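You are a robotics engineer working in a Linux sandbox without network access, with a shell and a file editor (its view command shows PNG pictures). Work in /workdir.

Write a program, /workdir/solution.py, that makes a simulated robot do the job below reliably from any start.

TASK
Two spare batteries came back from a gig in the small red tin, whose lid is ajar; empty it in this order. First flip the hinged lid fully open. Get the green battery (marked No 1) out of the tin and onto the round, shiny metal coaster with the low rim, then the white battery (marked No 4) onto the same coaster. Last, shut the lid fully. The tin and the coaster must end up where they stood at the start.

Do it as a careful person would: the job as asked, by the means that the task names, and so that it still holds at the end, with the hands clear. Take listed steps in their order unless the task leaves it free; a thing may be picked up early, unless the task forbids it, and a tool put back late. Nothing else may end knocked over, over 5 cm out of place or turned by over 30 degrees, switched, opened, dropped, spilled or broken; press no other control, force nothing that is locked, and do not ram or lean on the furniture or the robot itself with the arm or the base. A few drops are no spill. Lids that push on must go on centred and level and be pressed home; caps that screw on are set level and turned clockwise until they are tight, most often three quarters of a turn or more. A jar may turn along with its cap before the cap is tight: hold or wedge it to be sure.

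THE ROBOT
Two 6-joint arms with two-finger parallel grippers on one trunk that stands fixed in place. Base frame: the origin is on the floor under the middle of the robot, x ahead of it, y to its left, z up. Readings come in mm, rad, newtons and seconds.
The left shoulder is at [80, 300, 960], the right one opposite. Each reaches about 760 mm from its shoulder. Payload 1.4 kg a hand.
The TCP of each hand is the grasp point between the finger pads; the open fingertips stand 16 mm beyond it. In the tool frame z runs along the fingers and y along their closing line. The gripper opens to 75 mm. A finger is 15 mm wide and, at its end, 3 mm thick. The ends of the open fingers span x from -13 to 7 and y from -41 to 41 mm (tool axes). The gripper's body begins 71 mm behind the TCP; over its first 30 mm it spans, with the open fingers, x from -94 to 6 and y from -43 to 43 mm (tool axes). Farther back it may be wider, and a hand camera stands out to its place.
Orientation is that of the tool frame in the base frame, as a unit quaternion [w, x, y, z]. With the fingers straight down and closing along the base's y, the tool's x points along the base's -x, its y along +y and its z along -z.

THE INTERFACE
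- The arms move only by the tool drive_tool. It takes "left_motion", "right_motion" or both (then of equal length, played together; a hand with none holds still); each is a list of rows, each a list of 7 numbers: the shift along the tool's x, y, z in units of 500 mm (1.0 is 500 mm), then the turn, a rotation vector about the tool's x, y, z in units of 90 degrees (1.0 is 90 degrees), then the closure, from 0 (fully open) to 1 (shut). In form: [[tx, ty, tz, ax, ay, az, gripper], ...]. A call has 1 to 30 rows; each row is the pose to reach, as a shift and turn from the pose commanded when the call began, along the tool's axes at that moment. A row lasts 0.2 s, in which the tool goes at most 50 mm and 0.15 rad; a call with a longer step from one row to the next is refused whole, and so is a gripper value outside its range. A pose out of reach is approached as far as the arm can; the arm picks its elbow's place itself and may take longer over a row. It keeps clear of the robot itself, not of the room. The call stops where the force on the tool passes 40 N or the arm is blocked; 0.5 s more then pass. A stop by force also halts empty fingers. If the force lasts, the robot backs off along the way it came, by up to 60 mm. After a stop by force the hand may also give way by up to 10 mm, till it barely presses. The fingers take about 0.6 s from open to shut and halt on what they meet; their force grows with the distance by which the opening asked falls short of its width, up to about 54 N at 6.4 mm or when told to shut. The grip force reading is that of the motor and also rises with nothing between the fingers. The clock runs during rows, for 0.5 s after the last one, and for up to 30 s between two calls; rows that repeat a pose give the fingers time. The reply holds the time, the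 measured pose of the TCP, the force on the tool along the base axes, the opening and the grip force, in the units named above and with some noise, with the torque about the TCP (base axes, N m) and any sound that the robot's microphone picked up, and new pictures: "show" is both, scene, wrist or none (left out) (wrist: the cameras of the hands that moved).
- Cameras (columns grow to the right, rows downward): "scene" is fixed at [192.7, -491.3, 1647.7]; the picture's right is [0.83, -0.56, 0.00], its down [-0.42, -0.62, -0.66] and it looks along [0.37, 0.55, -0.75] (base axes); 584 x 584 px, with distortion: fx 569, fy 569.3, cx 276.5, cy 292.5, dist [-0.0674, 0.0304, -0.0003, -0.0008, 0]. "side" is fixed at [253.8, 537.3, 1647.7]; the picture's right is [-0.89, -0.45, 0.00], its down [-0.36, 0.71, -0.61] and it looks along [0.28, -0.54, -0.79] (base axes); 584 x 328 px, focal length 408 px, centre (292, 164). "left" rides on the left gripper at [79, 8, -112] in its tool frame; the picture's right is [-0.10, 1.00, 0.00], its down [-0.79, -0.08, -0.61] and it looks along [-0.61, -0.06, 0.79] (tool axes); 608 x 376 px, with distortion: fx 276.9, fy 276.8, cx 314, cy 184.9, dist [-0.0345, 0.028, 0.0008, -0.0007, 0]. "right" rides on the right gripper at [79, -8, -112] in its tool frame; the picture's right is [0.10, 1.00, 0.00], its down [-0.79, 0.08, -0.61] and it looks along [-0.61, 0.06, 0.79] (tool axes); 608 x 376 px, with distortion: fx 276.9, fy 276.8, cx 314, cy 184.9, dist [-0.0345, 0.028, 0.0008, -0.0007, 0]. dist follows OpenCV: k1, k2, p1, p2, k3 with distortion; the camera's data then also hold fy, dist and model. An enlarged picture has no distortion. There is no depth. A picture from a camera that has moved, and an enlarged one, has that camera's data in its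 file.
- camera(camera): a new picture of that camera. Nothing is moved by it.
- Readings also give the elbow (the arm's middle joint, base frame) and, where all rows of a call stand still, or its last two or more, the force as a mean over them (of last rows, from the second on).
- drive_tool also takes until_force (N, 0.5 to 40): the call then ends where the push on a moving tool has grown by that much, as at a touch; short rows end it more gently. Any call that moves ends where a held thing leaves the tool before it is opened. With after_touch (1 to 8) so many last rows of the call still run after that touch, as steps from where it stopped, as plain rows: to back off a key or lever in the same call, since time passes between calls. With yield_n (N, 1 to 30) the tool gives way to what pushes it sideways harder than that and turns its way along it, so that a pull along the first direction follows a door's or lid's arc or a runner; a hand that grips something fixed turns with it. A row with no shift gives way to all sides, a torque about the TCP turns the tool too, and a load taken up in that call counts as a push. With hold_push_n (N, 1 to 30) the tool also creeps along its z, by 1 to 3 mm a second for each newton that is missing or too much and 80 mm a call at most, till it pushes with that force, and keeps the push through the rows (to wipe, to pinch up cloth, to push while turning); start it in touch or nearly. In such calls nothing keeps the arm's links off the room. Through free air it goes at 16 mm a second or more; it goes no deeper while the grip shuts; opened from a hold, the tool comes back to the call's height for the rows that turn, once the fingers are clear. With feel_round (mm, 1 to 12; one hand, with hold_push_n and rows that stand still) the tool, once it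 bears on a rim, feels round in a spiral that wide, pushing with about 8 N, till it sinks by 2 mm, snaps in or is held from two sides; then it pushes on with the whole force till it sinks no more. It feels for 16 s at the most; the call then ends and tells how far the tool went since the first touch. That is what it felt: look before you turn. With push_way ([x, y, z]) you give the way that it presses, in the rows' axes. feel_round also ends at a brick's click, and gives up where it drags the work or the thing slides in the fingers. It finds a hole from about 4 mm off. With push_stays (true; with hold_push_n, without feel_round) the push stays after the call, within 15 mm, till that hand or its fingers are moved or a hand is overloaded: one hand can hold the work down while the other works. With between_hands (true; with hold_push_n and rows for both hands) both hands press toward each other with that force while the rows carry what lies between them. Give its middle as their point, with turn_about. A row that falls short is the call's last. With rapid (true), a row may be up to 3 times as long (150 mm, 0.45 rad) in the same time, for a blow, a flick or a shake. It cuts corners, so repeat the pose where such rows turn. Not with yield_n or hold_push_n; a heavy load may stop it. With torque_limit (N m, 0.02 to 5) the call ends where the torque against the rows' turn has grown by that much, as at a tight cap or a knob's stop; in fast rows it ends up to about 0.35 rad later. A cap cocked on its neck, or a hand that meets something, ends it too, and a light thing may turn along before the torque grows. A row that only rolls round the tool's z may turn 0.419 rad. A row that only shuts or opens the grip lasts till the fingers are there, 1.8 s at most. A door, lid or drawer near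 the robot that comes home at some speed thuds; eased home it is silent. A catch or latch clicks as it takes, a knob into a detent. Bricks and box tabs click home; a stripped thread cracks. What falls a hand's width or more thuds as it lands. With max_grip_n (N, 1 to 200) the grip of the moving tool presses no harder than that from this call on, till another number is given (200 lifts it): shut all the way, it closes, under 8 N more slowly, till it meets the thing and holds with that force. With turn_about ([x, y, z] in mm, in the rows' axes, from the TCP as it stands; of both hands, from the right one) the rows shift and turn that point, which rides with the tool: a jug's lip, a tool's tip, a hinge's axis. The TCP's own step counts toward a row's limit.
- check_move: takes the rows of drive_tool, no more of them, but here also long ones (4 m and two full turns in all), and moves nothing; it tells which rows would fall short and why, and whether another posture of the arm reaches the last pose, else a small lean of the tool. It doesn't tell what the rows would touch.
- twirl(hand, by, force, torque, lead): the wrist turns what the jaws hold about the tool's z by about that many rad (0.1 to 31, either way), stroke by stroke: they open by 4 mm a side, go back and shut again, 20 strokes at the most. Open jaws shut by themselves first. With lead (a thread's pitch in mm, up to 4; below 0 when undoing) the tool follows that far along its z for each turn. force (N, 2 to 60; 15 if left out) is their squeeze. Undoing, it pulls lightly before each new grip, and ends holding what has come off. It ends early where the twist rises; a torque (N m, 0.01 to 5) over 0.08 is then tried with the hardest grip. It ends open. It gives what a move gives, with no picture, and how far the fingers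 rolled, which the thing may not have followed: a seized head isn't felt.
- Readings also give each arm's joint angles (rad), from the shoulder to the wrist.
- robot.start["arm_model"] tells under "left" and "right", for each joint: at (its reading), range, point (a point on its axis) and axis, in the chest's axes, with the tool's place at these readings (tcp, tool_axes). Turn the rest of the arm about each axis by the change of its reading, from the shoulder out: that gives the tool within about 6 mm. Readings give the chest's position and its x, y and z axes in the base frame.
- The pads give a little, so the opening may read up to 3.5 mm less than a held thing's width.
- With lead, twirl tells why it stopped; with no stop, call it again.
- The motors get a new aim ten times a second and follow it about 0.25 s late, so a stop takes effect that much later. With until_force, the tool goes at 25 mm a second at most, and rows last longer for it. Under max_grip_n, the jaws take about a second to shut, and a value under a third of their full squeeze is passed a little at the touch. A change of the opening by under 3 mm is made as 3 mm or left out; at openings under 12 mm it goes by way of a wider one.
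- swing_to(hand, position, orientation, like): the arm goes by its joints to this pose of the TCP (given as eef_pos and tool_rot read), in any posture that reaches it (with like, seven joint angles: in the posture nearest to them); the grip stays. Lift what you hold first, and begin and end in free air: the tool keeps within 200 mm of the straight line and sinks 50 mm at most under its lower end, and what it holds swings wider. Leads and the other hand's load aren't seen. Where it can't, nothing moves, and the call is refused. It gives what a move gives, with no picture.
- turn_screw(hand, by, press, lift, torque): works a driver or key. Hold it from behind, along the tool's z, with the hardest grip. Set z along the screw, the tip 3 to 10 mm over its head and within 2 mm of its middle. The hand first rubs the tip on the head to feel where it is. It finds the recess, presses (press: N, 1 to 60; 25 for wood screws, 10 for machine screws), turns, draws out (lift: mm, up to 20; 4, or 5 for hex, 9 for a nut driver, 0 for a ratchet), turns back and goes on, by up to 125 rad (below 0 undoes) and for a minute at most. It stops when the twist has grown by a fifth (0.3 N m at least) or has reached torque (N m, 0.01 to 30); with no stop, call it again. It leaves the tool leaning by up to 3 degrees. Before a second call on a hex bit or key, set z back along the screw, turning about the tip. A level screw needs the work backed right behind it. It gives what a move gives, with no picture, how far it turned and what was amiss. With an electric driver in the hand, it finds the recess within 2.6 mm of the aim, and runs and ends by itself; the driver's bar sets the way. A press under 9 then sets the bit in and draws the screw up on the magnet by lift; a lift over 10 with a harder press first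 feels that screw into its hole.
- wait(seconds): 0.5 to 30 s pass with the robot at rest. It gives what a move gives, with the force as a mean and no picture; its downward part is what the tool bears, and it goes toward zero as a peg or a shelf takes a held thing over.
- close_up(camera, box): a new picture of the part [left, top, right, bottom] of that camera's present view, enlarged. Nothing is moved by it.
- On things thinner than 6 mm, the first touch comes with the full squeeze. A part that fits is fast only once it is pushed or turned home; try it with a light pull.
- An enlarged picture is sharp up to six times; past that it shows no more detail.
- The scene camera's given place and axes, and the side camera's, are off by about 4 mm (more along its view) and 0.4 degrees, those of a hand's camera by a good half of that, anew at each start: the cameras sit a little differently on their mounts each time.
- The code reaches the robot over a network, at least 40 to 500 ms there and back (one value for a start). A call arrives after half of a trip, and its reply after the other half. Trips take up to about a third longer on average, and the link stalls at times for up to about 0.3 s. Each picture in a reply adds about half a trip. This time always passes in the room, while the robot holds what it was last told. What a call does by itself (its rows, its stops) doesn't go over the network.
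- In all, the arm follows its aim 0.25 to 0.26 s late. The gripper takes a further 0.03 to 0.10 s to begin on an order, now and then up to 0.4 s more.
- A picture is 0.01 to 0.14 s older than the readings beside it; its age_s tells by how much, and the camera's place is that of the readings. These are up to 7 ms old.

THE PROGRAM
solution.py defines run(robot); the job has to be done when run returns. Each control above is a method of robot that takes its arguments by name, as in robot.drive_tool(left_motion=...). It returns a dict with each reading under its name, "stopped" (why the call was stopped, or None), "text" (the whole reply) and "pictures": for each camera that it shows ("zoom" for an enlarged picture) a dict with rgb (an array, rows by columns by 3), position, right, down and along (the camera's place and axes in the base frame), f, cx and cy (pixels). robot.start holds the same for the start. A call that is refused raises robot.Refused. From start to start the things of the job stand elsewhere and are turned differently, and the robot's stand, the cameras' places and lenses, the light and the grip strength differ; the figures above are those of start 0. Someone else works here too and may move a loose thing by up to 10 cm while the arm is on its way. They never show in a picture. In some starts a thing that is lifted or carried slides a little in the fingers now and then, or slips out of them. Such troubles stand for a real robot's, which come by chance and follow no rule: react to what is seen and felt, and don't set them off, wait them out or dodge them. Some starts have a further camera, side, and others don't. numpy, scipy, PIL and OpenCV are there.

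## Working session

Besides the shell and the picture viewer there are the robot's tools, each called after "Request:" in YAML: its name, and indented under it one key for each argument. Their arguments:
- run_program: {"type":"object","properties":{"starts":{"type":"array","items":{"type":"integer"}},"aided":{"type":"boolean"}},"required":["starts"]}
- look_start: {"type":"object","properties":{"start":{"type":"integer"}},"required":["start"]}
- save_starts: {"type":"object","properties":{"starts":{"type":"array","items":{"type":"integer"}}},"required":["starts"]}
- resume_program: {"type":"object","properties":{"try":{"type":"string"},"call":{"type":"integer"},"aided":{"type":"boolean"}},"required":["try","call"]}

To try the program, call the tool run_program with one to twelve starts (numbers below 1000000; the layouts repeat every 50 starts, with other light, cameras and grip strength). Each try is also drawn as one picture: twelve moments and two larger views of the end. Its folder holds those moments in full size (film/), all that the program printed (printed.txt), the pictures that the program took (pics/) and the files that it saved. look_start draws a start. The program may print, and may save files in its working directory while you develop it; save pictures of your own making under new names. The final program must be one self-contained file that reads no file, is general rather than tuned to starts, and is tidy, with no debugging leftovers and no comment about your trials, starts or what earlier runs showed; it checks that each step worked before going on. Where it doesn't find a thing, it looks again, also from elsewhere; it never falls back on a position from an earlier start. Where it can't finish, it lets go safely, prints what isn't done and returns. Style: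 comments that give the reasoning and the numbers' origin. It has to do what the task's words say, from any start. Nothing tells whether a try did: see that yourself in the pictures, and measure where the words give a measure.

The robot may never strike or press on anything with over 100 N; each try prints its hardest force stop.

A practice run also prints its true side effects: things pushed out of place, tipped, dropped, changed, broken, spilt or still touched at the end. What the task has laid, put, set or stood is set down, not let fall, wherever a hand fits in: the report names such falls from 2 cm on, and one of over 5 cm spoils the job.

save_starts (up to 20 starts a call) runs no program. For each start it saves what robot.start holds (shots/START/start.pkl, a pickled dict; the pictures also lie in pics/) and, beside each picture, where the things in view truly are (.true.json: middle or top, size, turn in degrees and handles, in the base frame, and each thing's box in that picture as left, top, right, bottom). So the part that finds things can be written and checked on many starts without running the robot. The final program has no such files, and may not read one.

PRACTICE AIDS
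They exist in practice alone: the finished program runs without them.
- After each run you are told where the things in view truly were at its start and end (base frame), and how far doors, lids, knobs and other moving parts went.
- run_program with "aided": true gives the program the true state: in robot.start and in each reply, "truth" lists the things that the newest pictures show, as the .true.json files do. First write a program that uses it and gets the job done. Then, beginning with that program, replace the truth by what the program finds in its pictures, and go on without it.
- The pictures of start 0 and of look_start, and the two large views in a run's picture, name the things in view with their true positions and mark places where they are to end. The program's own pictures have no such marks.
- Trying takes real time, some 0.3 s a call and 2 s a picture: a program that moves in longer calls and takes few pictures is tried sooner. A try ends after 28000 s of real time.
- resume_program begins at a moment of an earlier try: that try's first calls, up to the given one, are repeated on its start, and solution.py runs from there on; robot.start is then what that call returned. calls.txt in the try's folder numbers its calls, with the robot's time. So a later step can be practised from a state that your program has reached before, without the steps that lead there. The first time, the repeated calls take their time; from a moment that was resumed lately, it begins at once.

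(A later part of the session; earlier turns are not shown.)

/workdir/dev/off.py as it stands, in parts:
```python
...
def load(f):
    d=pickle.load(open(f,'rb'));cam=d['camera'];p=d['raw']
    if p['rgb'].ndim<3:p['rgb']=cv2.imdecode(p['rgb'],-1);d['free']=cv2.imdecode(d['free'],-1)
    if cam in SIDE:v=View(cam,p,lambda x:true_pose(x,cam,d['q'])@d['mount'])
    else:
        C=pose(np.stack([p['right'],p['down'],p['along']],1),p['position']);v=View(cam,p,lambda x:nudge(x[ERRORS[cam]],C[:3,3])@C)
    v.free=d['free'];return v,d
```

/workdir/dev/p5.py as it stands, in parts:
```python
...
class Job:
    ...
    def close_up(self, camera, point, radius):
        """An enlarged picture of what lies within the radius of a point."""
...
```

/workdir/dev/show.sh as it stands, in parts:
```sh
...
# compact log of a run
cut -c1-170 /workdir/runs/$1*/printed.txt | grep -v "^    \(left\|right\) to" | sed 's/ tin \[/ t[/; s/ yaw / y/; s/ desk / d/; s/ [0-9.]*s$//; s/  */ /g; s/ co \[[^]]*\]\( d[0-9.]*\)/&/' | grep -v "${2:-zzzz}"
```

Request:
run_program:
  starts: [1]
  aided: true

```text
start 1: the program ran to its end; ended at 424 s after 259 calls; force stops 0; side effects: none; picture: runs/022_start1/film.png
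truly, at the start (base frame, mm): pick tin lid middle [621.0, 101.0, 971.0], turned to 29.6 degrees (shut 0.0, open 115.0); rechargeable battery middle [608.0, 110.0, 942.0], turned -90.0 degrees; metal coaster middle [777.0, -55.0, 937.0], turned -169.0 degrees; rechargeable battery middle [633.0, 90.0, 942.0], turned -90.0 degrees; clear key middle [620.0, 369.0, 946.0], slid to -0.0 (shut 0.0, open 2.0); keypad full stop key middle [620.0, 388.0, 946.0], slid to -0.0 (shut 0.0, open 2.0); keypad zero key middle [620.0, 416.0, 946.0], slid to -0.0 (shut 0.0, open 2.0); keypad enter key middle [640.0, 369.0, 947.0], slid to -0.0 (shut 0.0, open 2.0); keypad three key middle [640.0, 388.0, 947.0], slid to -0.0 (shut 0.0, open 2.0); keypad two key middle [640.0, 406.0, 947.0], slid to -0.0 (shut 0.0, open 2.0); right arrow key middle [620.0, 449.0, 946.0], slid to -0.0 (shut 0.0, open 2.0); keypad equals key middle [661.0, 369.0, 948.0], slid to -0.0 (shut 0.0, open 2.0); keypad one key middle [640.0, 425.0, 947.0], slid to -0.0 (shut 0.0, open 2.0); down arrow key middle [620.0, 468.0, 946.0], slid to -0.0 (shut 0.0, open 2.0); keypad six key middle [661.0, 388.0, 948.0], slid to -0.0 (shut 0.0, open 2.0); mouse pad middle [685.0, -301.0, 934.0], turned -90.0 degrees
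truly, at the end (base frame, mm): pick tin lid middle [618.0, 97.0, 954.0], turned to -0.0 degrees (shut 0.0, open 115.0); rechargeable battery middle [772.0, -73.0, 948.0], turned -37.0 degrees; metal coaster middle [777.0, -55.0, 937.0], turned -169.0 degrees; rechargeable battery middle [757.0, -52.0, 948.0], turned -40.0 degrees; clear key middle [620.0, 369.0, 946.0], slid to -0.0 (shut 0.0, open 2.0); keypad full stop key middle [620.0, 388.0, 946.0], slid to -0.0 (shut 0.0, open 2.0); keypad enter key middle [640.0, 369.0, 947.0], slid to -0.0 (shut 0.0, open 2.0); keypad zero key middle [620.0, 416.0, 946.0], slid to -0.0 (shut 0.0, open 2.0); keypad three key middle [640.0, 388.0, 947.0], slid to -0.0 (shut 0.0, open 2.0); keypad two key middle [640.0, 406.0, 947.0], slid to -0.0 (shut 0.0, open 2.0); keypad equals key middle [661.0, 369.0, 948.0], slid to -0.0 (shut 0.0, open 2.0); right arrow key middle [620.0, 449.0, 946.0], slid to -0.0 (shut 0.0, open 2.0); keypad one key middle [640.0, 425.0, 947.0], slid to -0.0 (shut 0.0, open 2.0); keypad six key middle [661.0, 388.0, 948.0], slid to -0.0 (shut 0.0, open 2.0); down arrow key middle [620.0, 468.0, 946.0], slid to -0.0 (shut 0.0, open 2.0); keypad five key middle [661.0, 406.0, 948.0], slid to -0.0 (shut 0.0, open 2.0)
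truly, parts that move: pick tin lid turns from 0 (shut) to 115 (open) degrees: 29.6 at the start, -0 to 114.6 on the way, -0 at the end; clear key slides from 0 (shut) to 2 (open) mm: -0 at the start, -0 to -0 on the way, -0 at the end; keypad full stop key slides from 0 (shut) to 2 (open) mm: -0 at the start, -0 to -0 on the way, -0 at the end; keypad zero key slides from 0 (shut) to 2 (open) mm: -0 at the start, -0 to -0 on the way, -0 at the end; keypad enter key slides from 0 (shut) to 2 (open) mm: -0 at the start, -0 to -0 on the way, -0 at the end; keypad three key slides from 0 (shut) to 2 (open) mm: -0 at the start, -0 to -0 on the way, -0 at the end; keypad two key slides from 0 (shut) to 2 (open) mm: -0 at the start, -0 to -0 on the way, -0 at the end; right arrow key slides from 0 (shut) to 2 (open) mm: -0 at the start, -0 to -0 on the way, -0 at the end
 [4.4, 0.8, 3.0]
    left to [ 564.2  101.4 1031.8] miss [-0.8  0.   2. ] w 75.0 t 367.5 F [-4.4, 3.4, -1.9]
  [127] fit tin left q 0.95 s 1.0 tin [627.5  99.5] yaw -39.8 lid 113.8 co [785. -57.] desk 933.5 0.1s
    open 0.0 -> 0.0 t 374.0
    left to [ 620.4  203.6 1011.7] miss [-0.9  0.4 -3.2] w 0.0 t 381.9 F [0.0, 0.0, 1.6]
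  [128] fit tin left q 0.99 s 1.7 tin [627.   99.8] yaw -39.9 lid 113.8 co [785.  -56.9] desk 933.6 0.1s
    left to [ 620.9  206.1 1010.2] miss [0.6 1.4 0.5] w 0.0 t 383.9 F [1.4, 0.6, 1.9]
    left to [ 620.9  206.1 1010.2] miss [-0.2  0.2  3.5] w 0.0 t 385.4 F [-7.2, -1.0, -1.8]
    left to [ 620.9  206.1 1010.2] miss [-1.1 -0.4 -1.6] w 0.0 t 387.0 F [0.9, 0.0, 0.8]
  [129] fit tin left q 0.99 s 0.7 tin [627.   99.8] yaw -39.9 lid 113.8 co [784.9 -56.9] desk 933.6 0.1s
    left to [ 620.9  206.1 1009.9] miss [ 0.5 -0.1  1.1] w 0.0 t 388.8 F [1.1, -0.5, -0.3]
    left to [648.8 173.6 984.1] miss [ 0.4 -1.7  1.2] w 0.0 t 392.6 F [-8.0, 0.0, -0.9]
    left to [648.8 173.6 984.1] miss [-0.2 -0.6  3.4] w 0.0 t 394.1 F [3.2, 0.3, 0.4]
    left to [648.8 173.6 984.1] miss [-0.2  0.3  1.7] w 0.0 t 395.5 F [-1.1, 0.7, -2.0]
    left to [600.2 115.7 966.2] miss [ 0.4 -1.6  1.7] w 0.0 t 402.2 F [5.0, 0.8, 0.1]
    left to [598.7 113.9 952.7] miss [ 0.1 -1.  -2.7] w 0.0 t 404.9 F [3.9, 0.2, 0.8]
    left to [570.6 147.4 984.9] miss [-1.2  0.5  1. ] w 0.0 t 409.3 F [5.1, -1.0, -0.2]
    left to [ 574.5  145.6 1028.1] miss [ 0.1 -0.7  2. ] w 74.8 t 413.0 F [-6.1, 1.5, -2.3]
  [130] fit tin left q 1.00 s 1.0 tin [626.2  97.4] yaw -39.8 lid -0.4 co [784.9 -56.9] desk 933.6 0.1s
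Done: shut the lid
    left to [ 630.2   52.1 1039.1] miss [0.5 2.2 1.1] w 74.8 t 415.8 F [-6.3, 3.1, -2.2]
  [131] fit coaster left q 0.99 s 1.0 tin [626.5  97.6] yaw -39.6 lid -0.3 co [784.7 -56.9] desk 933.6 0.1s
  [132] green 0.74 coaster [782.  -76.1 948.6] yaw 41 true [772. -73. 948.] 0.3s
  [133] white 0.80 coaster [764.5 -54.7 948.6] yaw 48 true [757. -52. 948.] 0.4s
    left to [ 629.6   51.7 1039.9] miss [-0.6  0.6  1.1] w 74.8 t 418.7 F [5.0, -1.7, 2.1]
  [134] fit coaster left q 1.00 s 1.0 tin [626.5  97.6] yaw -39.6 lid -0.3 co [784.7 -56.8] desk 933.6 0.1s
  [135] green 0.74 coaster [781.8 -75.6 948.6] yaw 44 true [772. -73. 948.] 0.5s
  [136] white 0.80 coaster [764.5 -54.2 948.6] yaw 48 true [757. -52. 948.] 0.4s
Done: see that both batteries still lie on the coaster
    left to [ 423.6  299.7 1060. ] miss [-1.   1.1 -0.9] w 74.8 t 424.0 F [3.3, -1.2, 1.7]
```

```bash
cd /workdir/dev; cut -c1-230 ../runs/022_start1/printed.txt | awk '/^LAY.*twist -[345]/{n=34} n>0{print;n--}' | sed 's/array//g; s/  */ /g'
```

```text
LAY green cost 11.7 at [770.6 -86.4 948.4] yaw 51 twist -45 slope 0
 right to [ 741.9 -105.4 980.2] miss [2.2 1.1 4.3] w 13.0 t 157.8 F [-4.7, -1.6, 0.1]
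 [40] TRUE rel [('recha', ([-144., 145., 942.]), -90.0)] coaster [777. -55. 937.] | est tcp rel [-39.3 -49.5 979.9]
 [41] fit coaster right q 0.92 s 0.8 tin [628.5 100.3] yaw -39.8 lid 113.6 co [784.9 -56.5] desk 933.5 0.1s
 right to [ 742.4 -106.7 980.8] miss [0.5 0. 4.1] w 13.0 t 160.3 F [-8.5, -3.3, -1.7]
 [43] TRUE rel [('recha', ([-144., 145., 942.]), -90.0)] coaster [777. -55. 937.] | est tcp rel [-37.7 -48.5 980.4]
 [44] fit coaster right q 0.93 s 0.2 tin [628.6 100.3] yaw -39.8 lid 113.6 co [784.9 -56.4] desk 933.5 0.0s
 right to [ 742.7 -106.8 946.8] miss [ 0.1 0.1 -4. ] w 13.0 t 163.4 F [1.0, -0.2, 1.2]
 [46] TRUE rel [('recha', ([-144., 145., 942.]), -90.0)] coaster [777. -55. 937.] | est tcp rel [-37. -48.3 954.4]
 open 16.3 -> 16.0 t 166.1
 [47] TRUE [[762.0, -85.0, 948.0], [777.0, -55.0, 937.0], [633.0, 90.0, 942.0]]
 [48] TRUE [[762.0, -85.0, 948.0], [777.0, -55.0, 937.0], [633.0, 90.0, 942.0]]
 right to [ 732.3 -122.9 950.8] miss [ 0.8 -3.1 1.5] w 16.0 t 171.8 F [6.9, 2.9, -0.6]
 [50] TRUE rel [('recha', ([-144., 145., 942.]), -90.0)] coaster [777. -55. 937.] | est tcp rel [-48. -61.3 952.9]
 open 0.0 -> 0.0 t 173.9
 [51] TRUE [[762.0, -85.0, 948.0], [777.0, -55.0, 937.0], [633.0, 90.0, 942.0]]
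 [52] TRUE [[762.0, -85.0, 948.0], [777.0, -55.0, 937.0], [633.0, 90.0, 942.0]]
 right to [ 732.3 -122.9 950.8] miss [-0.1 0.8 -0.6] w 0.0 t 175.8 F [2.1, -0.3, -0.4]
 [54] TRUE rel [('recha', ([-144., 145., 942.]), -90.0)] coaster [777. -55. 937.] | est tcp rel [-47.1 -65.2 955. ]
 right to [ 747.1 -105.2 950.8] miss [-0.7 1.2 -1.5] w 0.0 t 181.5 F [-7.9, -4.2, 0.1]
 [56] TRUE rel [('recha', ([-144., 145., 942.]), -90.0)] coaster [777. -55. 937.] | est tcp rel [-31.9 -47.8 955.9]
 right to [ 742. -111.4 950.8] miss [1.7 0.3 5.9] w 0.0 t 185.2 F [9.1, 2.3, 0.8]
 [58] TRUE rel [('recha', ([-144., 145., 942.]), -90.0)] coaster [777. -55. 937.] | est tcp rel [-39.2 -53.1 948.4]
 right to [ 741.7 -111.5 980.8] miss [-0.5 -0.2 1. ] w 0.0 t 188.5 F [0.7, 0.4, -1.5]
 [60] TRUE rel [('recha', ([-144., 145., 942.]), -90.0)] coaster [777. -55. 937.] | est tcp rel [-37.4 -52.9 983.5]
 right to [ 676.5 -110. 1037.5] miss [-0.8 -0.2 5.2] w 75.0 t 192.8 F [6.1, 1.8, 0.5]
 [61] fit coaster right q 1.00 s 1.1 tin [628.5 100.2] yaw -39.8 lid 113.6 co [784.1 -55.5] desk 933.5 0.0s
 [62] green 0.43 coaster [778.3 -73.5 948.5] yaw 55 true [772. -73. 948.] 0.2s
Done: lay the green battery on the coaster
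 right to [ 675.6 -107.9 1038.2] miss [-0.6 -1.3 6.2] w 75.0 t 195.1 F [3.1, 0.5, -1.1]
 [63] fit coaster right q 1.00 s 0.3 tin [628.5 100.2] yaw -39.9 lid 113.6 co [784.1 -55.5] desk 933.5 0.0s
 [64] green 0.46 coaster [778. -73.5 948.5] yaw 54 true [772. -73. 948.] 0.2s
 right to [ 556.8 52.8 1020.7] miss [ 3.1 -1.3 1.4] w 75.0 t 198.6 F [4.8, 4.8, 1.1]
 [65] fit tin right q 0.86 s 1.3 tin [628.3 99.8] yaw -39.9 lid 113.6 co [784.6 -55.4] desk 933.6 0.1s
LAY white cost 12.7 at [753.8 -64.5 949. ] yaw 51 twist -45 slope -3
 right to [724.8 -82.3 980.5] miss [2.6 0.4 4.2] w 12.9 t 305.2 F [-6.5, -1.3, -1.7]
 [90] TRUE rel [('recha', ([-35., -4., 975.]), -44.0)] coaster [777. -55. 937.] | est tcp rel [-56.9 -26.2 979.9]
 [91] fit coaster right q 0.90 s 1.5 tin [628.6 100. ] yaw -39.9 lid 113.7 co [785. -56.6] desk 933.6 0.3s
 right to [725.9 -85.3 980.4] miss [ 0.9 -1. 5.4] w 12.9 t 307.8 F [-7.9, -2.8, -0.6]
 [93] TRUE rel [('recha', ([-32., -6., 974.]), -44.0)] coaster [777. -55. 937.] | est tcp rel [-55.3 -24.8 978.6]
 right to [725.9 -85.3 980.4] miss [0.6 1.1 6.7] w 12.9 t 309.9 F [-1.5, 0.0, -1.4]
 [95] TRUE rel [('recha', ([-31., -8., 972.]), -44.0)] coaster [777. -55. 937.] | est tcp rel [-55. -26.8 977.3]
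 right to [725.9 -85.3 980.4] miss [1.2 0.3 5.6] w 12.9 t 312.0 F [7.0, 3.5, 0.4]
 [97] TRUE rel [('recha', ([-31., -8., 973.]), -44.0)] coaster [777. -55. 937.] | est tcp rel [-55.6 -26. 978.4]
 [98] fit coaster right q 0.94 s 0.7 tin [628.6 99.9] yaw -39.9 lid 113.7 co [785. -56.6] desk 933.6 0.1s
 right to [725.5 -84.1 980.9] miss [1.7 1. 7. ] w 12.9 t 314.4 F [3.8, 1.5, -1.3]
 [100] TRUE rel [('recha', ([-32., -9., 972.]), -44.0)] coaster [777. -55. 937.] | est tcp rel [-56. -26.7 977. ]
 right to [725.5 -84.1 980.9] miss [ 0.8 -0. 1.1] w 12.9 t 316.5 F [1.6, 0.2, -1.8]
 [102] TRUE rel [('recha', ([-31., -8., 978.]), -45.0)] coaster [777. -55. 937.] | est tcp rel [-55.2 -25.8 983. ]
 right to [725.7 -84.1 947. ] miss [ 0.3 0.4 -3.2] w 12.9 t 320.5 F [-3.4, -1.2, 0.6]
 [104] TRUE rel [('recha', ([-31., -8., 949.]), -42.0)] coaster [777. -55. 937.] | est tcp rel [-54.4 -26.1 953.2]
 open 16.3 -> 16.0 t 323.3
 [105] TRUE [[772.0, -73.0, 948.0], [777.0, -55.0, 937.0], [747.0, -63.0, 948.0]]
 [106] TRUE [[772.0, -73.0, 948.0], [777.0, -55.0, 937.0], [747.0, -63.0, 948.0]]
 right to [714.6 -99.7 950.9] miss [-0.6 -3. 1.6] w 16.0 t 329.0 F [9.0, 3.8, 0.4]
 [108] TRUE rel [('recha', ([-31., -9., 948.]), -47.0)] coaster [777. -55. 937.] | est tcp rel [-64.4 -38.3 952.4]
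 open 0.0 -> 0.0 t 331.2
 [109] TRUE [[772.0, -73.0, 948.0], [777.0, -55.0, 937.0], [746.0, -64.0, 948.0]]
 [110] TRUE [[772.0, -73.0, 948.0], [777.0, -55.0, 937.0], [746.0, -64.0, 948.0]]
 right to [714.6 -99.7 950.9] miss [0.2 1.2 2.9] w 0.0 t 333.1 F [6.9, 2.9, 0.2]
 [112] TRUE rel [('recha', ([-31., -9., 948.]), -47.0)] coaster [777. -55. 937.] | est tcp rel [-65.2 -42.5 951.1]
 right to [714.6 -99.7 950.9] miss [0.3 0.2 1.9] w 0.0 t 335.0 F [-0.5, -0.2, -2.6]
 [114] TRUE rel [('recha', ([-31., -9., 948.]), -47.0)] coaster [777. -55. 937.] | est tcp rel [-65.3 -41.5 952.1]
 right to [729.1 -82.5 951. ] miss [-0.4 2.2 -1. ] w 0.0 t 341.0 F [-8.3, -3.6, -1.3]
 [116] TRUE rel [('recha', ([-21., 2., 948.]), -40.0)] coaster [777. -55. 937.] | est tcp rel [-50.3 -26.3 955. ]
 right to [723.9 -88.7 951. ] miss [1.3 1.2 5.9] w 0.0 t 344.5 F [8.9, 3.1, 0.4]
 [118] TRUE rel [('recha', ([-20., 3., 948.]), -40.0)] coaster [777. -55. 937.] | est tcp rel [-57.1 -31.5 948.2]
 right to [723.7 -88.8 980.9] miss [-0.9 -1.2 3. ] w 0.0 t 347.9 F [3.3, 1.0, -1.4]
```

```bash
cd /workdir/dev; cat > ../solution.py <<'EOF'
import cv2,numpy as np
def run(robot):
    for cam,box in (('scene',[380,200,480,300]),('right',[170,100,470,285])):
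        p=robot.close_up(camera=cam,box=box);th=p['truth'];th=th['things'] if isinstance(th,dict) else th
        print(cam,[(k['name'][:5],k['centre'],k.get('yaw'),k.get('foot_top_z')) for k in th if 'battery' in k['name'] or 'coaster' in k['name']])
        cv2.imwrite(cam+'.png',p['pictures']['zoom']['rgb'][...,::-1])
    p=robot.camera(camera='side');cv2.imwrite('side.png',p['pictures']['side']['rgb'][...,::-1])
EOF
python3 - <<'EOF'
import json,glob
import numpy as np
for f in sorted(glob.glob('/workdir/runs/021_start1/pics/*scene*.json'))[:1]:
    d=json.load(open(f));print(f,d)
    p=np.array([770,-70,945.])-d['position'];print(d['cx']+d.get('f',d.get('fx'))*(p@d['right'])/(p@d['along']),d['cy']+d.get('f',d.get('fx'))*(p@d['down'])/(p@d['along']))
EOF
ls /workdir/runs/021_start1/pics | head
```

```text
/workdir/runs/021_start1/pics/000_scene.json {'position': [656.1, -524.8, 1742.1], 'right': [0.9884, 0.1518, 0.0], 'down': [0.1174, -0.7645, -0.6338], 'along': [-0.0962, 0.6265, -0.7735], 'f': 756.6, 'cx': 276.5, 'cy': 292.5, 'fy': 756.8, 'dist': [-0.0674, 0.0304, -0.0003, -0.0008, 0], 'model': 'radial', 'age_s': 0.029}
430.80298394598725 437.6797934912762
000_left.json
000_left.png
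000_right.json
000_right.png
000_scene.json
000_scene.png
000_side.json
000_side.png
001_scene.json
001_scene.png
```

```bash
cd /workdir/dev; sed -i 's/\[380,200,480,300\]/[365,390,480,505]/' ../solution.py
```

```text
(no output)
```

Request:
resume_program:
  try: "021_start1"
  call: 95
  aided: true

```text
start 1: the program ran to its end; ended at 173 s after 3 calls; force stops 0; side effects: mouse pad is still touched; picture: runs/023_start1/film.png
truly, at the start (base frame, mm): pick tin lid middle [621.0, 101.0, 971.0], turned to 29.6 degrees (shut 0.0, open 115.0); rechargeable battery middle [608.0, 110.0, 942.0], turned -90.0 degrees; metal coaster middle [777.0, -55.0, 937.0], turned -169.0 degrees; rechargeable battery middle [633.0, 90.0, 942.0], turned -90.0 degrees; clear key middle [620.0, 369.0, 946.0], slid to -0.0 (shut 0.0, open 2.0); keypad full stop key middle [620.0, 388.0, 946.0], slid to -0.0 (shut 0.0, open 2.0); keypad zero key middle [620.0, 416.0, 946.0], slid to -0.0 (shut 0.0, open 2.0); keypad enter key middle [640.0, 369.0, 947.0], slid to -0.0 (shut 0.0, open 2.0); keypad three key middle [640.0, 388.0, 947.0], slid to -0.0 (shut 0.0, open 2.0); keypad two key middle [640.0, 406.0, 947.0], slid to -0.0 (shut 0.0, open 2.0); right arrow key middle [620.0, 449.0, 946.0], slid to -0.0 (shut 0.0, open 2.0); keypad equals key middle [661.0, 369.0, 948.0], slid to -0.0 (shut 0.0, open 2.0); keypad one key middle [640.0, 425.0, 947.0], slid to -0.0 (shut 0.0, open 2.0); down arrow key middle [620.0, 468.0, 946.0], slid to -0.0 (shut 0.0, open 2.0); keypad six key middle [661.0, 388.0, 948.0], slid to -0.0 (shut 0.0, open 2.0); mouse pad middle [685.0, -301.0, 934.0], turned -90.0 degrees
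truly, at the end (base frame, mm): pick tin lid middle [650.0, 135.0, 987.0], turned to 113.3 degrees (shut 0.0, open 115.0); rechargeable battery middle [771.0, -106.0, 940.0], turned -85.0 degrees; metal coaster middle [777.0, -55.0, 937.0], turned -169.0 degrees; rechargeable battery middle [633.0, 88.0, 942.0], turned -87.0 degrees; speaker key middle [904.0, -138.0, 973.0], slid to -0.0 (shut 0.0, open 2.0); mouse pad middle [685.0, -301.0, 934.0], turned -90.0 degrees; small speaker middle [928.0, -140.0, 965.0], turned -94.0 degrees; earbud case middle [886.0, -194.0, 1058.0], turned -90.0 degrees; earbud case lid middle [888.0, -188.0, 1098.0], turned to -0.0 degrees (shut 0.0, open 95.0); desk mat middle [682.0, 113.0, 932.0], turned -90.0 degrees; pick tin middle [620.0, 100.0, 943.0], turned -40.0 degrees; clear key middle [620.0, 369.0, 946.0], slid to -0.0 (shut 0.0, open 2.0); keypad full stop key middle [620.0, 388.0, 946.0], slid to -0.0 (shut 0.0, open 2.0); desk middle [873.0, 84.0, 889.0], slid to 0.1 (shut 0.0, open 170.0); keypad enter key middle [640.0, 369.0, 947.0], slid to -0.0 (shut 0.0, open 2.0); keypad zero key middle [620.0, 416.0, 946.0], slid to -0.0 (shut 0.0, open 2.0)
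truly, parts that move: pick tin lid turns from 0 (shut) to 115 (open) degrees: 29.6 at the start, 29.6 to 113.3 on the way, 113.3 at the end; clear key slides from 0 (shut) to 2 (open) mm: -0 at the start, -0 to -0 on the way, -0 at the end; keypad full stop key slides from 0 (shut) to 2 (open) mm: -0 at the start, -0 to -0 on the way, -0 at the end; keypad zero key slides from 0 (shut) to 2 (open) mm: -0 at the start, -0 to -0 on the way, -0 at the end; keypad enter key slides from 0 (shut) to 2 (open) mm: -0 at the start, -0 to -0 on the way, -0 at the end; keypad three key slides from 0 (shut) to 2 (open) mm: -0 at the start, -0 to -0 on the way, -0 at the end; keypad two key slides from 0 (shut) to 2 (open) mm: -0 at the start, -0 to -0 on the way, -0 at the end; right arrow key slides from 0 (shut) to 2 (open) mm: -0 at the start, -0 to -0 on the way, -0 at the end
scene [('recha', [771.0, -106.0, 940.0], -85.0, [933.0, 948.0]), ('metal', [777.0, -55.0, 937.0], -169.0, [933.0, 941.0]), ('recha', [633.0, 88.0, 942.0], -87.0, [933.0, 951.0])]
right [('recha', [771.0, -106.0, 940.0], -85.0, [933.0, 948.0]), ('metal', [777.0, -55.0, 937.0], -169.0, [933.0, 941.0]), ('recha', [633.0, 88.0, 942.0], -87.0, [933.0, 951.0])]
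```

Request:
resume_program:
  try: "021_start1"
  call: 94
  aided: true

```text
start 1: the program ran to its end; ended at 168 s after 3 calls; force stops 0; side effects: cell is still touched; picture: runs/024_start1/film.png
truly, at the start (base frame, mm): pick tin lid middle [621.0, 101.0, 971.0], turned to 29.6 degrees (shut 0.0, open 115.0); rechargeable battery middle [608.0, 110.0, 942.0], turned -90.0 degrees; metal coaster middle [777.0, -55.0, 937.0], turned -169.0 degrees; rechargeable battery middle [633.0, 90.0, 942.0], turned -90.0 degrees; clear key middle [620.0, 369.0, 946.0], slid to -0.0 (shut 0.0, open 2.0); keypad full stop key middle [620.0, 388.0, 946.0], slid to -0.0 (shut 0.0, open 2.0); keypad zero key middle [620.0, 416.0, 946.0], slid to -0.0 (shut 0.0, open 2.0); keypad enter key middle [640.0, 369.0, 947.0], slid to -0.0 (shut 0.0, open 2.0); keypad three key middle [640.0, 388.0, 947.0], slid to -0.0 (shut 0.0, open 2.0); keypad two key middle [640.0, 406.0, 947.0], slid to -0.0 (shut 0.0, open 2.0); right arrow key middle [620.0, 449.0, 946.0], slid to -0.0 (shut 0.0, open 2.0); keypad equals key middle [661.0, 369.0, 948.0], slid to -0.0 (shut 0.0, open 2.0); keypad one key middle [640.0, 425.0, 947.0], slid to -0.0 (shut 0.0, open 2.0); down arrow key middle [620.0, 468.0, 946.0], slid to -0.0 (shut 0.0, open 2.0); keypad six key middle [661.0, 388.0, 948.0], slid to -0.0 (shut 0.0, open 2.0); mouse pad middle [685.0, -301.0, 934.0], turned -90.0 degrees
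truly, at the end (base frame, mm): pick tin lid middle [650.0, 135.0, 987.0], turned to 113.2 degrees (shut 0.0, open 115.0); rechargeable battery middle [764.0, -86.0, 948.0], turned -41.0 degrees; metal coaster middle [777.0, -55.0, 937.0], turned -169.0 degrees; rechargeable battery middle [633.0, 88.0, 942.0], turned -87.0 degrees; speaker key middle [904.0, -138.0, 973.0], slid to -0.0 (shut 0.0, open 2.0); small speaker middle [928.0, -140.0, 965.0], turned -94.0 degrees; earbud case middle [886.0, -194.0, 1058.0], turned -90.0 degrees; mouse pad middle [685.0, -301.0, 934.0], turned -90.0 degrees; earbud case lid middle [888.0, -188.0, 1098.0], turned to -0.0 degrees (shut 0.0, open 95.0); desk mat middle [682.0, 113.0, 932.0], turned -90.0 degrees; pick tin middle [620.0, 100.0, 943.0], turned -40.0 degrees; desk middle [873.0, 84.0, 889.0], slid to 0.1 (shut 0.0, open 170.0); clear key middle [620.0, 369.0, 946.0], slid to -0.0 (shut 0.0, open 2.0); keypad full stop key middle [620.0, 388.0, 946.0], slid to -0.0 (shut 0.0, open 2.0); keypad enter key middle [640.0, 369.0, 947.0], slid to -0.0 (shut 0.0, open 2.0); keypad zero key middle [620.0, 416.0, 946.0], slid to -0.0 (shut 0.0, open 2.0)
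truly, parts that move: pick tin lid turns from 0 (shut) to 115 (open) degrees: 29.6 at the start, 29.6 to 113.2 on the way, 113.2 at the end; clear key slides from 0 (shut) to 2 (open) mm: -0 at the start, -0 to -0 on the way, -0 at the end; keypad full stop key slides from 0 (shut) to 2 (open) mm: -0 at the start, -0 to -0 on the way, -0 at the end; keypad zero key slides from 0 (shut) to 2 (open) mm: -0 at the start, -0 to -0 on the way, -0 at the end; keypad enter key slides from 0 (shut) to 2 (open) mm: -0 at the start, -0 to -0 on the way, -0 at the end; keypad three key slides from 0 (shut) to 2 (open) mm: -0 at the start, -0 to -0 on the way, -0 at the end; keypad two key slides from 0 (shut) to 2 (open) mm: -0 at the start, -0 to -0 on the way, -0 at the end; right arrow key slides from 0 (shut) to 2 (open) mm: -0 at the start, -0 to -0 on the way, -0 at the end
scene [('recha', [764.0, -86.0, 948.0], -41.0, [938.0, 958.0]), ('metal', [777.0, -55.0, 937.0], -169.0, [933.0, 941.0]), ('recha', [633.0, 88.0, 942.0], -87.0, [933.0, 951.0])]
right [('recha', [764.0, -86.0, 948.0], -41.0, [938.0, 958.0]), ('metal', [777.0, -55.0, 937.0], -169.0, [933.0, 941.0]), ('recha', [633.0, 88.0, 942.0], -87.0, [933.0, 951.0])]
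```

```bash
cd /workdir/dev; cat t_carry.py; cat base.py | head -40
```

```text
__name__='x';exec(open('t_plan.py').read())
def gname(g):
    k=GRIPS.index(g)%30;return g.hand[0],(15,25,35,43,50)[k//6],(-15,-8,0,9,15,21)[k%6]
def describe(x,b,oth,depth=0):
    t=time.time()
    g,tk=plan_carry(x,b,oth)
    if not g:return 'NONE',None
    pc,T,w=plan_pick(x,g,b,oth)
    rc,U=plan_release(x,g,*(coaster_spots(x,g,oth) if g is tk else relay_spots(x,tk,oth)),oth)
    if U is None:return 'NOREL',None
    nb=g.battery.moved(U);B=U@inv(g.pose)
    fall=nb.centre[2]-floor_under(x,nb.centre)-7;nb.centre[2]-=fall;nb.axis=unit(nb.axis*[1,1,0])
    nb.centre+=fall*np.tan(np.arcsin(B[2,1]))*unit(np.cross(UP,nb.axis))
    if not on_coaster(x,nb.centre) and depth<2:
        o2,nb2=describe(x,nb,oth,depth+1);return f'{"%s%d/%d"%gname(g)} p{pc:.0f} →'+o2,nb2
    o=f'{"%s%d/%d"%gname(g)} p{pc:.0f} r{rc:.1f} tw {np.degrees(np.arcsin(B[2,1])):.0f} sl {np.degrees(np.arcsin(-B[2,0])):.0f} fall {fall:.1f} R {norm(nb.centre[:2]-x[COASTER]):.0f}'
    so=norm((nb.centre-25*nb.axis)[:2]-x[COASTER])-43
    if so>2:nb.centre+=min(so+5,g.overlap)*nb.axis;o+=f'>{norm(nb.centre[:2]-x[COASTER]):.0f}'
    return o+f' {time.time()-t:.1f}s',nb
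if __name__=='x':
  for s in map(int,sys.argv[1:]) if sys.argv[1:] else range(50):
    x,(g,w)=state(s,114)
    o,ng=describe(x,g,[w]);o2=describe(x,w,[ng])[0] if ng else ''
    print(s,x[COASTER].round().astype(int),'|',o,'||',o2,flush=True)
import numpy as np, cv2, pickle, time
from scipy.spatial.transform import Rotation as Rot
def unit(v):
    v=np.asarray(v,float); return v/np.linalg.norm(v,axis=-1,keepdims=True)
def rotm(v): return Rot.from_rotvec(v).as_matrix()
def rotv(R): return Rot.from_matrix(R).as_rotvec()
def pose(R,p):
    T=np.eye(4);T[:3,:3]=R;T[:3,3]=p;return T
inv=np.linalg.inv
def readpose(r,h):
    q=r[h+'_tool_rot']; return pose(Rot.from_quat([q[1],q[2],q[3],q[0]]).as_matrix(),r[h+'_eef_pos'])
DOWN=np.diag([-1.,1,-1])
def orient(az,tilt,roll=0):
    az,tilt,roll=np.radians([az,tilt,roll])
    return rotm([0,0,az])@rotm([0,-tilt,0])@DOWN@rotm([0,0,roll])
def fk(model,q,chest):
    T=pose(np.array(model['tool_axes']).T,model['tcp'])
    for i in reversed(range(7)):
        if i==2: continue
        R=rotm(unit(model['axis'][i])*(q[i]-model['at'][i])); p=np.array(model['point'][i])
        T=pose(R,p-R@p)@T
    T[:3,3]+=chest
    return T
class Arm:
    def __init__(s,robot,h):
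        s.r=robot;s.h=h;s.last=robot.start;s.cmd=readpose(robot.start,h);s.g=0.;s.log=[]
    def meas(s): return readpose(s.last,s.h)
    def go(s,T,g=None,step=30,hold=0,**kw):
        if g is None: g=s.g
        D=inv(s.cmd)@T; w=rotv(D[:3,:3]); d=D[:3,3]
        n=int(max(1,np.ceil(np.linalg.norm(d)/step),np.ceil(np.linalg.norm(w)/0.14)))
        assert n+hold<=30,n
        rows=[list(d*k/n/500)+list(w*k/n/(np.pi/2))+[g] for k in range(1,n+1)]
        rows+=[rows[-1]]*hold
        assert all(ok(s.h,s.cmd@pose(rotm(w*k/n),d*k/n)) for k in range(1,n+1)),('reach',T[:3,3],ik(s.h,T))
        r=s.r.drive_tool(**{s.h+'_motion':[[float(x) for x in row] for row in rows]},**kw)
        s.last=r;s.cmd=T.copy();s.g=g
        E=inv(T)@s.meas()
        print(s.h,'go',np.round(T[:3,3],1),'err',np.round(s.meas()[:3,3]-T[:3,3],1),'rot',np.round(np.degrees(T[:3,:3]@rotv(E[:3,:3])),1),'F',r[s.h+'_force'],'w',r[s.h+'_width'],'stop',r['stopped'],'t',r['t'])
        return r
```

```bash
cd /workdir/dev; cat t_plan.py | head -30; timeout 550 python3 t_carry.py 0 1 2 3 7 10 12 21 23 26 35 44 46 48 49 11 13 18 25 32 34 40 41 45 | sed 's/ [0-9.]*s / /; s/ [0-9.]*s$//'
```

```text
import pickle,json,glob,time,sys
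for f in('p1','p2','p3'):exec(open(f+'.py').read())
np.set_printoptions(suppress=True,linewidth=200,precision=1)
def truth(s):
    th=[t for f in glob.glob(f'../shots/{s}/pics/*.true.json') for t in json.load(open(f))['things']]
    return np.array([t for t in th if 'tin lid' in t['name']][0]['pivot'][:2])-[20.6,24.5],np.array([t for t in th if 'coaster' in t['name']][0]['centre'][:2])
def state(s,lid):
    tin,co=truth(s);x=Estimate.initial().x;x[TIN]=tin;x[COASTER]=co;x[YAW]=deg(-40);x[LID]=deg(lid)
    b=[Battery(np.r_[tin+d,942],np.array([1.,0,0])) for d in([-12,10],[13,-10])]
    return x,b
def att(h,T):
    z=T[:3,2];hd=np.arctan2(z[1],z[0]);ln=np.arccos(-z[2]);S=attitude(hd,ln).T@T[:3,:3]
    return np.degrees([hd-bearing(h,T[:3,3]),ln,np.arctan2(S[1,0],S[0,0])])
if __name__=='__main__':
  seen=set()
  for s in range(50):
    tin=tuple(truth(s)[0].round(-1))
    if tin in seen:continue
    seen.add(tin);print(s,tin)
    for l0,l1 in((29.6,115),(115,0)):
        x,b=state(s,l0);o=f'  {l0}->{l1}'
        for h in SIDE:
            t=time.time();c,p=plan_stroke(x,h,b if l1 else [],deg(l1),2)
            o+=f' | {h} {c:.1f} {time.time()-t:.1f}s'
            if p is not None:o+=f' att {att(h,p[4])} tip {carry(inv(tin_frame(x)@lid_frame(x[LID]))@p[4],FINGERTIP[None])[0]}'
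        print(o)
    x,b=state(s,115)
    for h in SIDE:
        c,T=plan_look(x,h,joints(h,pose(attitude(0,deg(25)),[426,300*SIDE[h],1060])),np.r_[x[TIN],953],obstacles(x,b),20)
        eye=(T@camera_mount(h))[:3,3]-np.r_[x[TIN],953];print('  look',h,round(c,1),att(h,T),'dist',norm(eye).round(),'elev',np.degrees(np.arcsin(unit(eye)[2])).round())
0 [734 -16] | l43/-8 p8 →r50/21 p5 r6.7 tw -31 sl 0 fall 0.0 R 31>20 || l43/0 p3 →r43/21 p3 r8.6 tw -35 sl -3 fall 0.7 R 30>19
1 [777 -55] | l43/0 p8 →r50/21 p5 r10.8 tw -40 sl -3 fall 1.6 R 32>20 || l43/0 p3 →r50/21 p5 r9.4 tw -40 sl -0 fall 0.0 R 30>20
2 [760  -3] | l43/-8 p8 →r50/21 p5 r11.3 tw -40 sl -3 fall 1.6 R 32>20 || l43/0 p3 →r50/21 p5 r9.9 tw -45 sl 0 fall 0.0 R 30>20
3 [745 -70] | l50/-8 p11 →r50/21 p5 r6.1 tw -26 sl 0 fall 0.0 R 31>20 || r50/-8 p8 →r43/21 p3 r8.7 tw -26 sl -6 fall 1.3 R 30>19
7 [737 -31] | l43/-8 p8 →r50/21 p5 r6.4 tw -31 sl 0 fall 0.0 R 31>20 || l43/0 p3 →r43/21 p3 r8.4 tw -35 sl -3 fall 0.7 R 30>19
10 [ 775 -147] | r50/-8 p13 →r50/21 p5 r6.7 tw -31 sl 0 fall 0.0 R 31>20 || r50/-8 p8 →r43/21 p3 r8.6 tw -35 sl -3 fall 0.7 R 30>19
12 [752  -3] | l43/-8 p8 →r50/21 p5 r10.1 tw -35 sl -3 fall 0.8 R 32>20 || l43/0 p3 →r50/21 p5 r8.6 tw -40 sl -0 fall 0.0 R 30>20
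21 [ 780 -126] | r50/-8 p13 →r50/21 p5 r7.6 tw -35 sl 0 fall 0.0 R 31>20 || r50/-8 p8 →r43/21 p3 r9.6 tw -35 sl -6 fall 1.3 R 30>19
23 [ 779 -122] | r50/-8 p13 →r50/21 p5 r7.6 tw -35 sl 0 fall 0.0 R 31>20 || r50/-8 p8 →r43/21 p3 r9.6 tw -35 sl -6 fall 1.3 R 30>19
26 [ 780 -130] | r50/-8 p13 →r50/21 p5 r7.5 tw -35 sl 0 fall 0.0 R 31>20 || r50/-8 p8 →r43/21 p3 r9.5 tw -40 sl -3 fall 0.7 R 30>19
35 [764  -7] | l43/0 p8 →r50/21 p5 r11.8 tw -45 sl 0 fall 0.0 R 33>21 || l43/0 p3 →r50/21 p5 r10.4 tw -40 sl -0 fall 0.0 R 32>23
44 [734 -53] | l35/0 p6 →r43/21 p3 r7.8 tw -26 sl -6 fall 0.9 R 32>20 || l35/0 p2 →r43/21 p3 r7.5 tw -35 sl -0 fall 0.0 R 30>20
46 [760 -11] | l43/0 p8 →r50/21 p5 r10.7 tw -40 sl -3 fall 1.6 R 32>20 || l43/0 p3 →r50/21 p5 r9.3 tw -40 sl -0 fall 0.0 R 30>20
48 [767   9] | l43/-8 p8 →r50/21 p5 r13.7 tw -45 sl -3 fall 0.7 R 33>21 || l43/0 p3 →r50/21 p5 r11.5 tw -45 sl 0 fall 0.0 R 32>23
49 [733 -85] | l50/-8 p11 →r43/21 p3 r6.6 tw -31 sl -0 fall 0.0 R 31>20 || r50/-8 p8 r9.1 tw -26 sl -3 fall 3.7 R 22
11 [681 -46] | l35/0 p6 →r50/9 p3 r1.4 tw 0 sl 0 fall 0.0 R 17 || l35/0 p2 →r43/15 p2 r4.6 tw 0 sl -6 fall 2.2 R 20
13 [703  39] | l35/0 p6 →l50/21 p5 r4.3 tw -12 sl -0 fall 0.1 R 29>18 || l35/0 p2 →l50/21 p5 r6.2 tw 0 sl 0 fall 0.0 R 30>20
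18 [679 -73] | l43/-8 p8 →r43/9 p1 r2.6 tw 0 sl -6 fall 2.2 R 13 || r50/-8 p6 r3.6 tw 0 sl 0 fall 0.0 R 19
25 [711 -79] | l43/-8 p8 →r50/9 p3 r3.4 tw 0 sl -3 fall 1.1 R 17 || l43/0 p3 →r50/21 p5 r3.3 tw 0 sl 0 fall 0.0 R 19
32 [ 682 -103] | r50/-8 p12 r1.3 tw 0 sl 0 fall 0.0 R 13 || r50/-8 p6 r2.8 tw 0 sl 0 fall 0.0 R 20
34 [671 -91] | r50/-8 p12 r0.7 tw 0 sl 0 fall 0.0 R 13 || r50/-8 p6 r2.2 tw 0 sl 0 fall 0.0 R 20
40 [703 -99] | l43/-8 p8 →r43/15 p2 r3.3 tw 0 sl -6 fall 2.2 R 17 || r50/-8 p6 r5.3 tw -12 sl -3 fall 1.7 R 20
41 [680  24] | l35/0 p6 →l50/15 p4 r1.5 tw 0 sl 0 fall 0.0 R 17 || l43/0 p3 r8.3 tw -20 sl -6 fall 3.4 R 19
45 [ 676 -101] | r50/-8 p12 r0.8 tw 0 sl 0 fall 0.0 R 13 || r50/-8 p6 r2.3 tw 0 sl 0 fall 0.0 R 20
```

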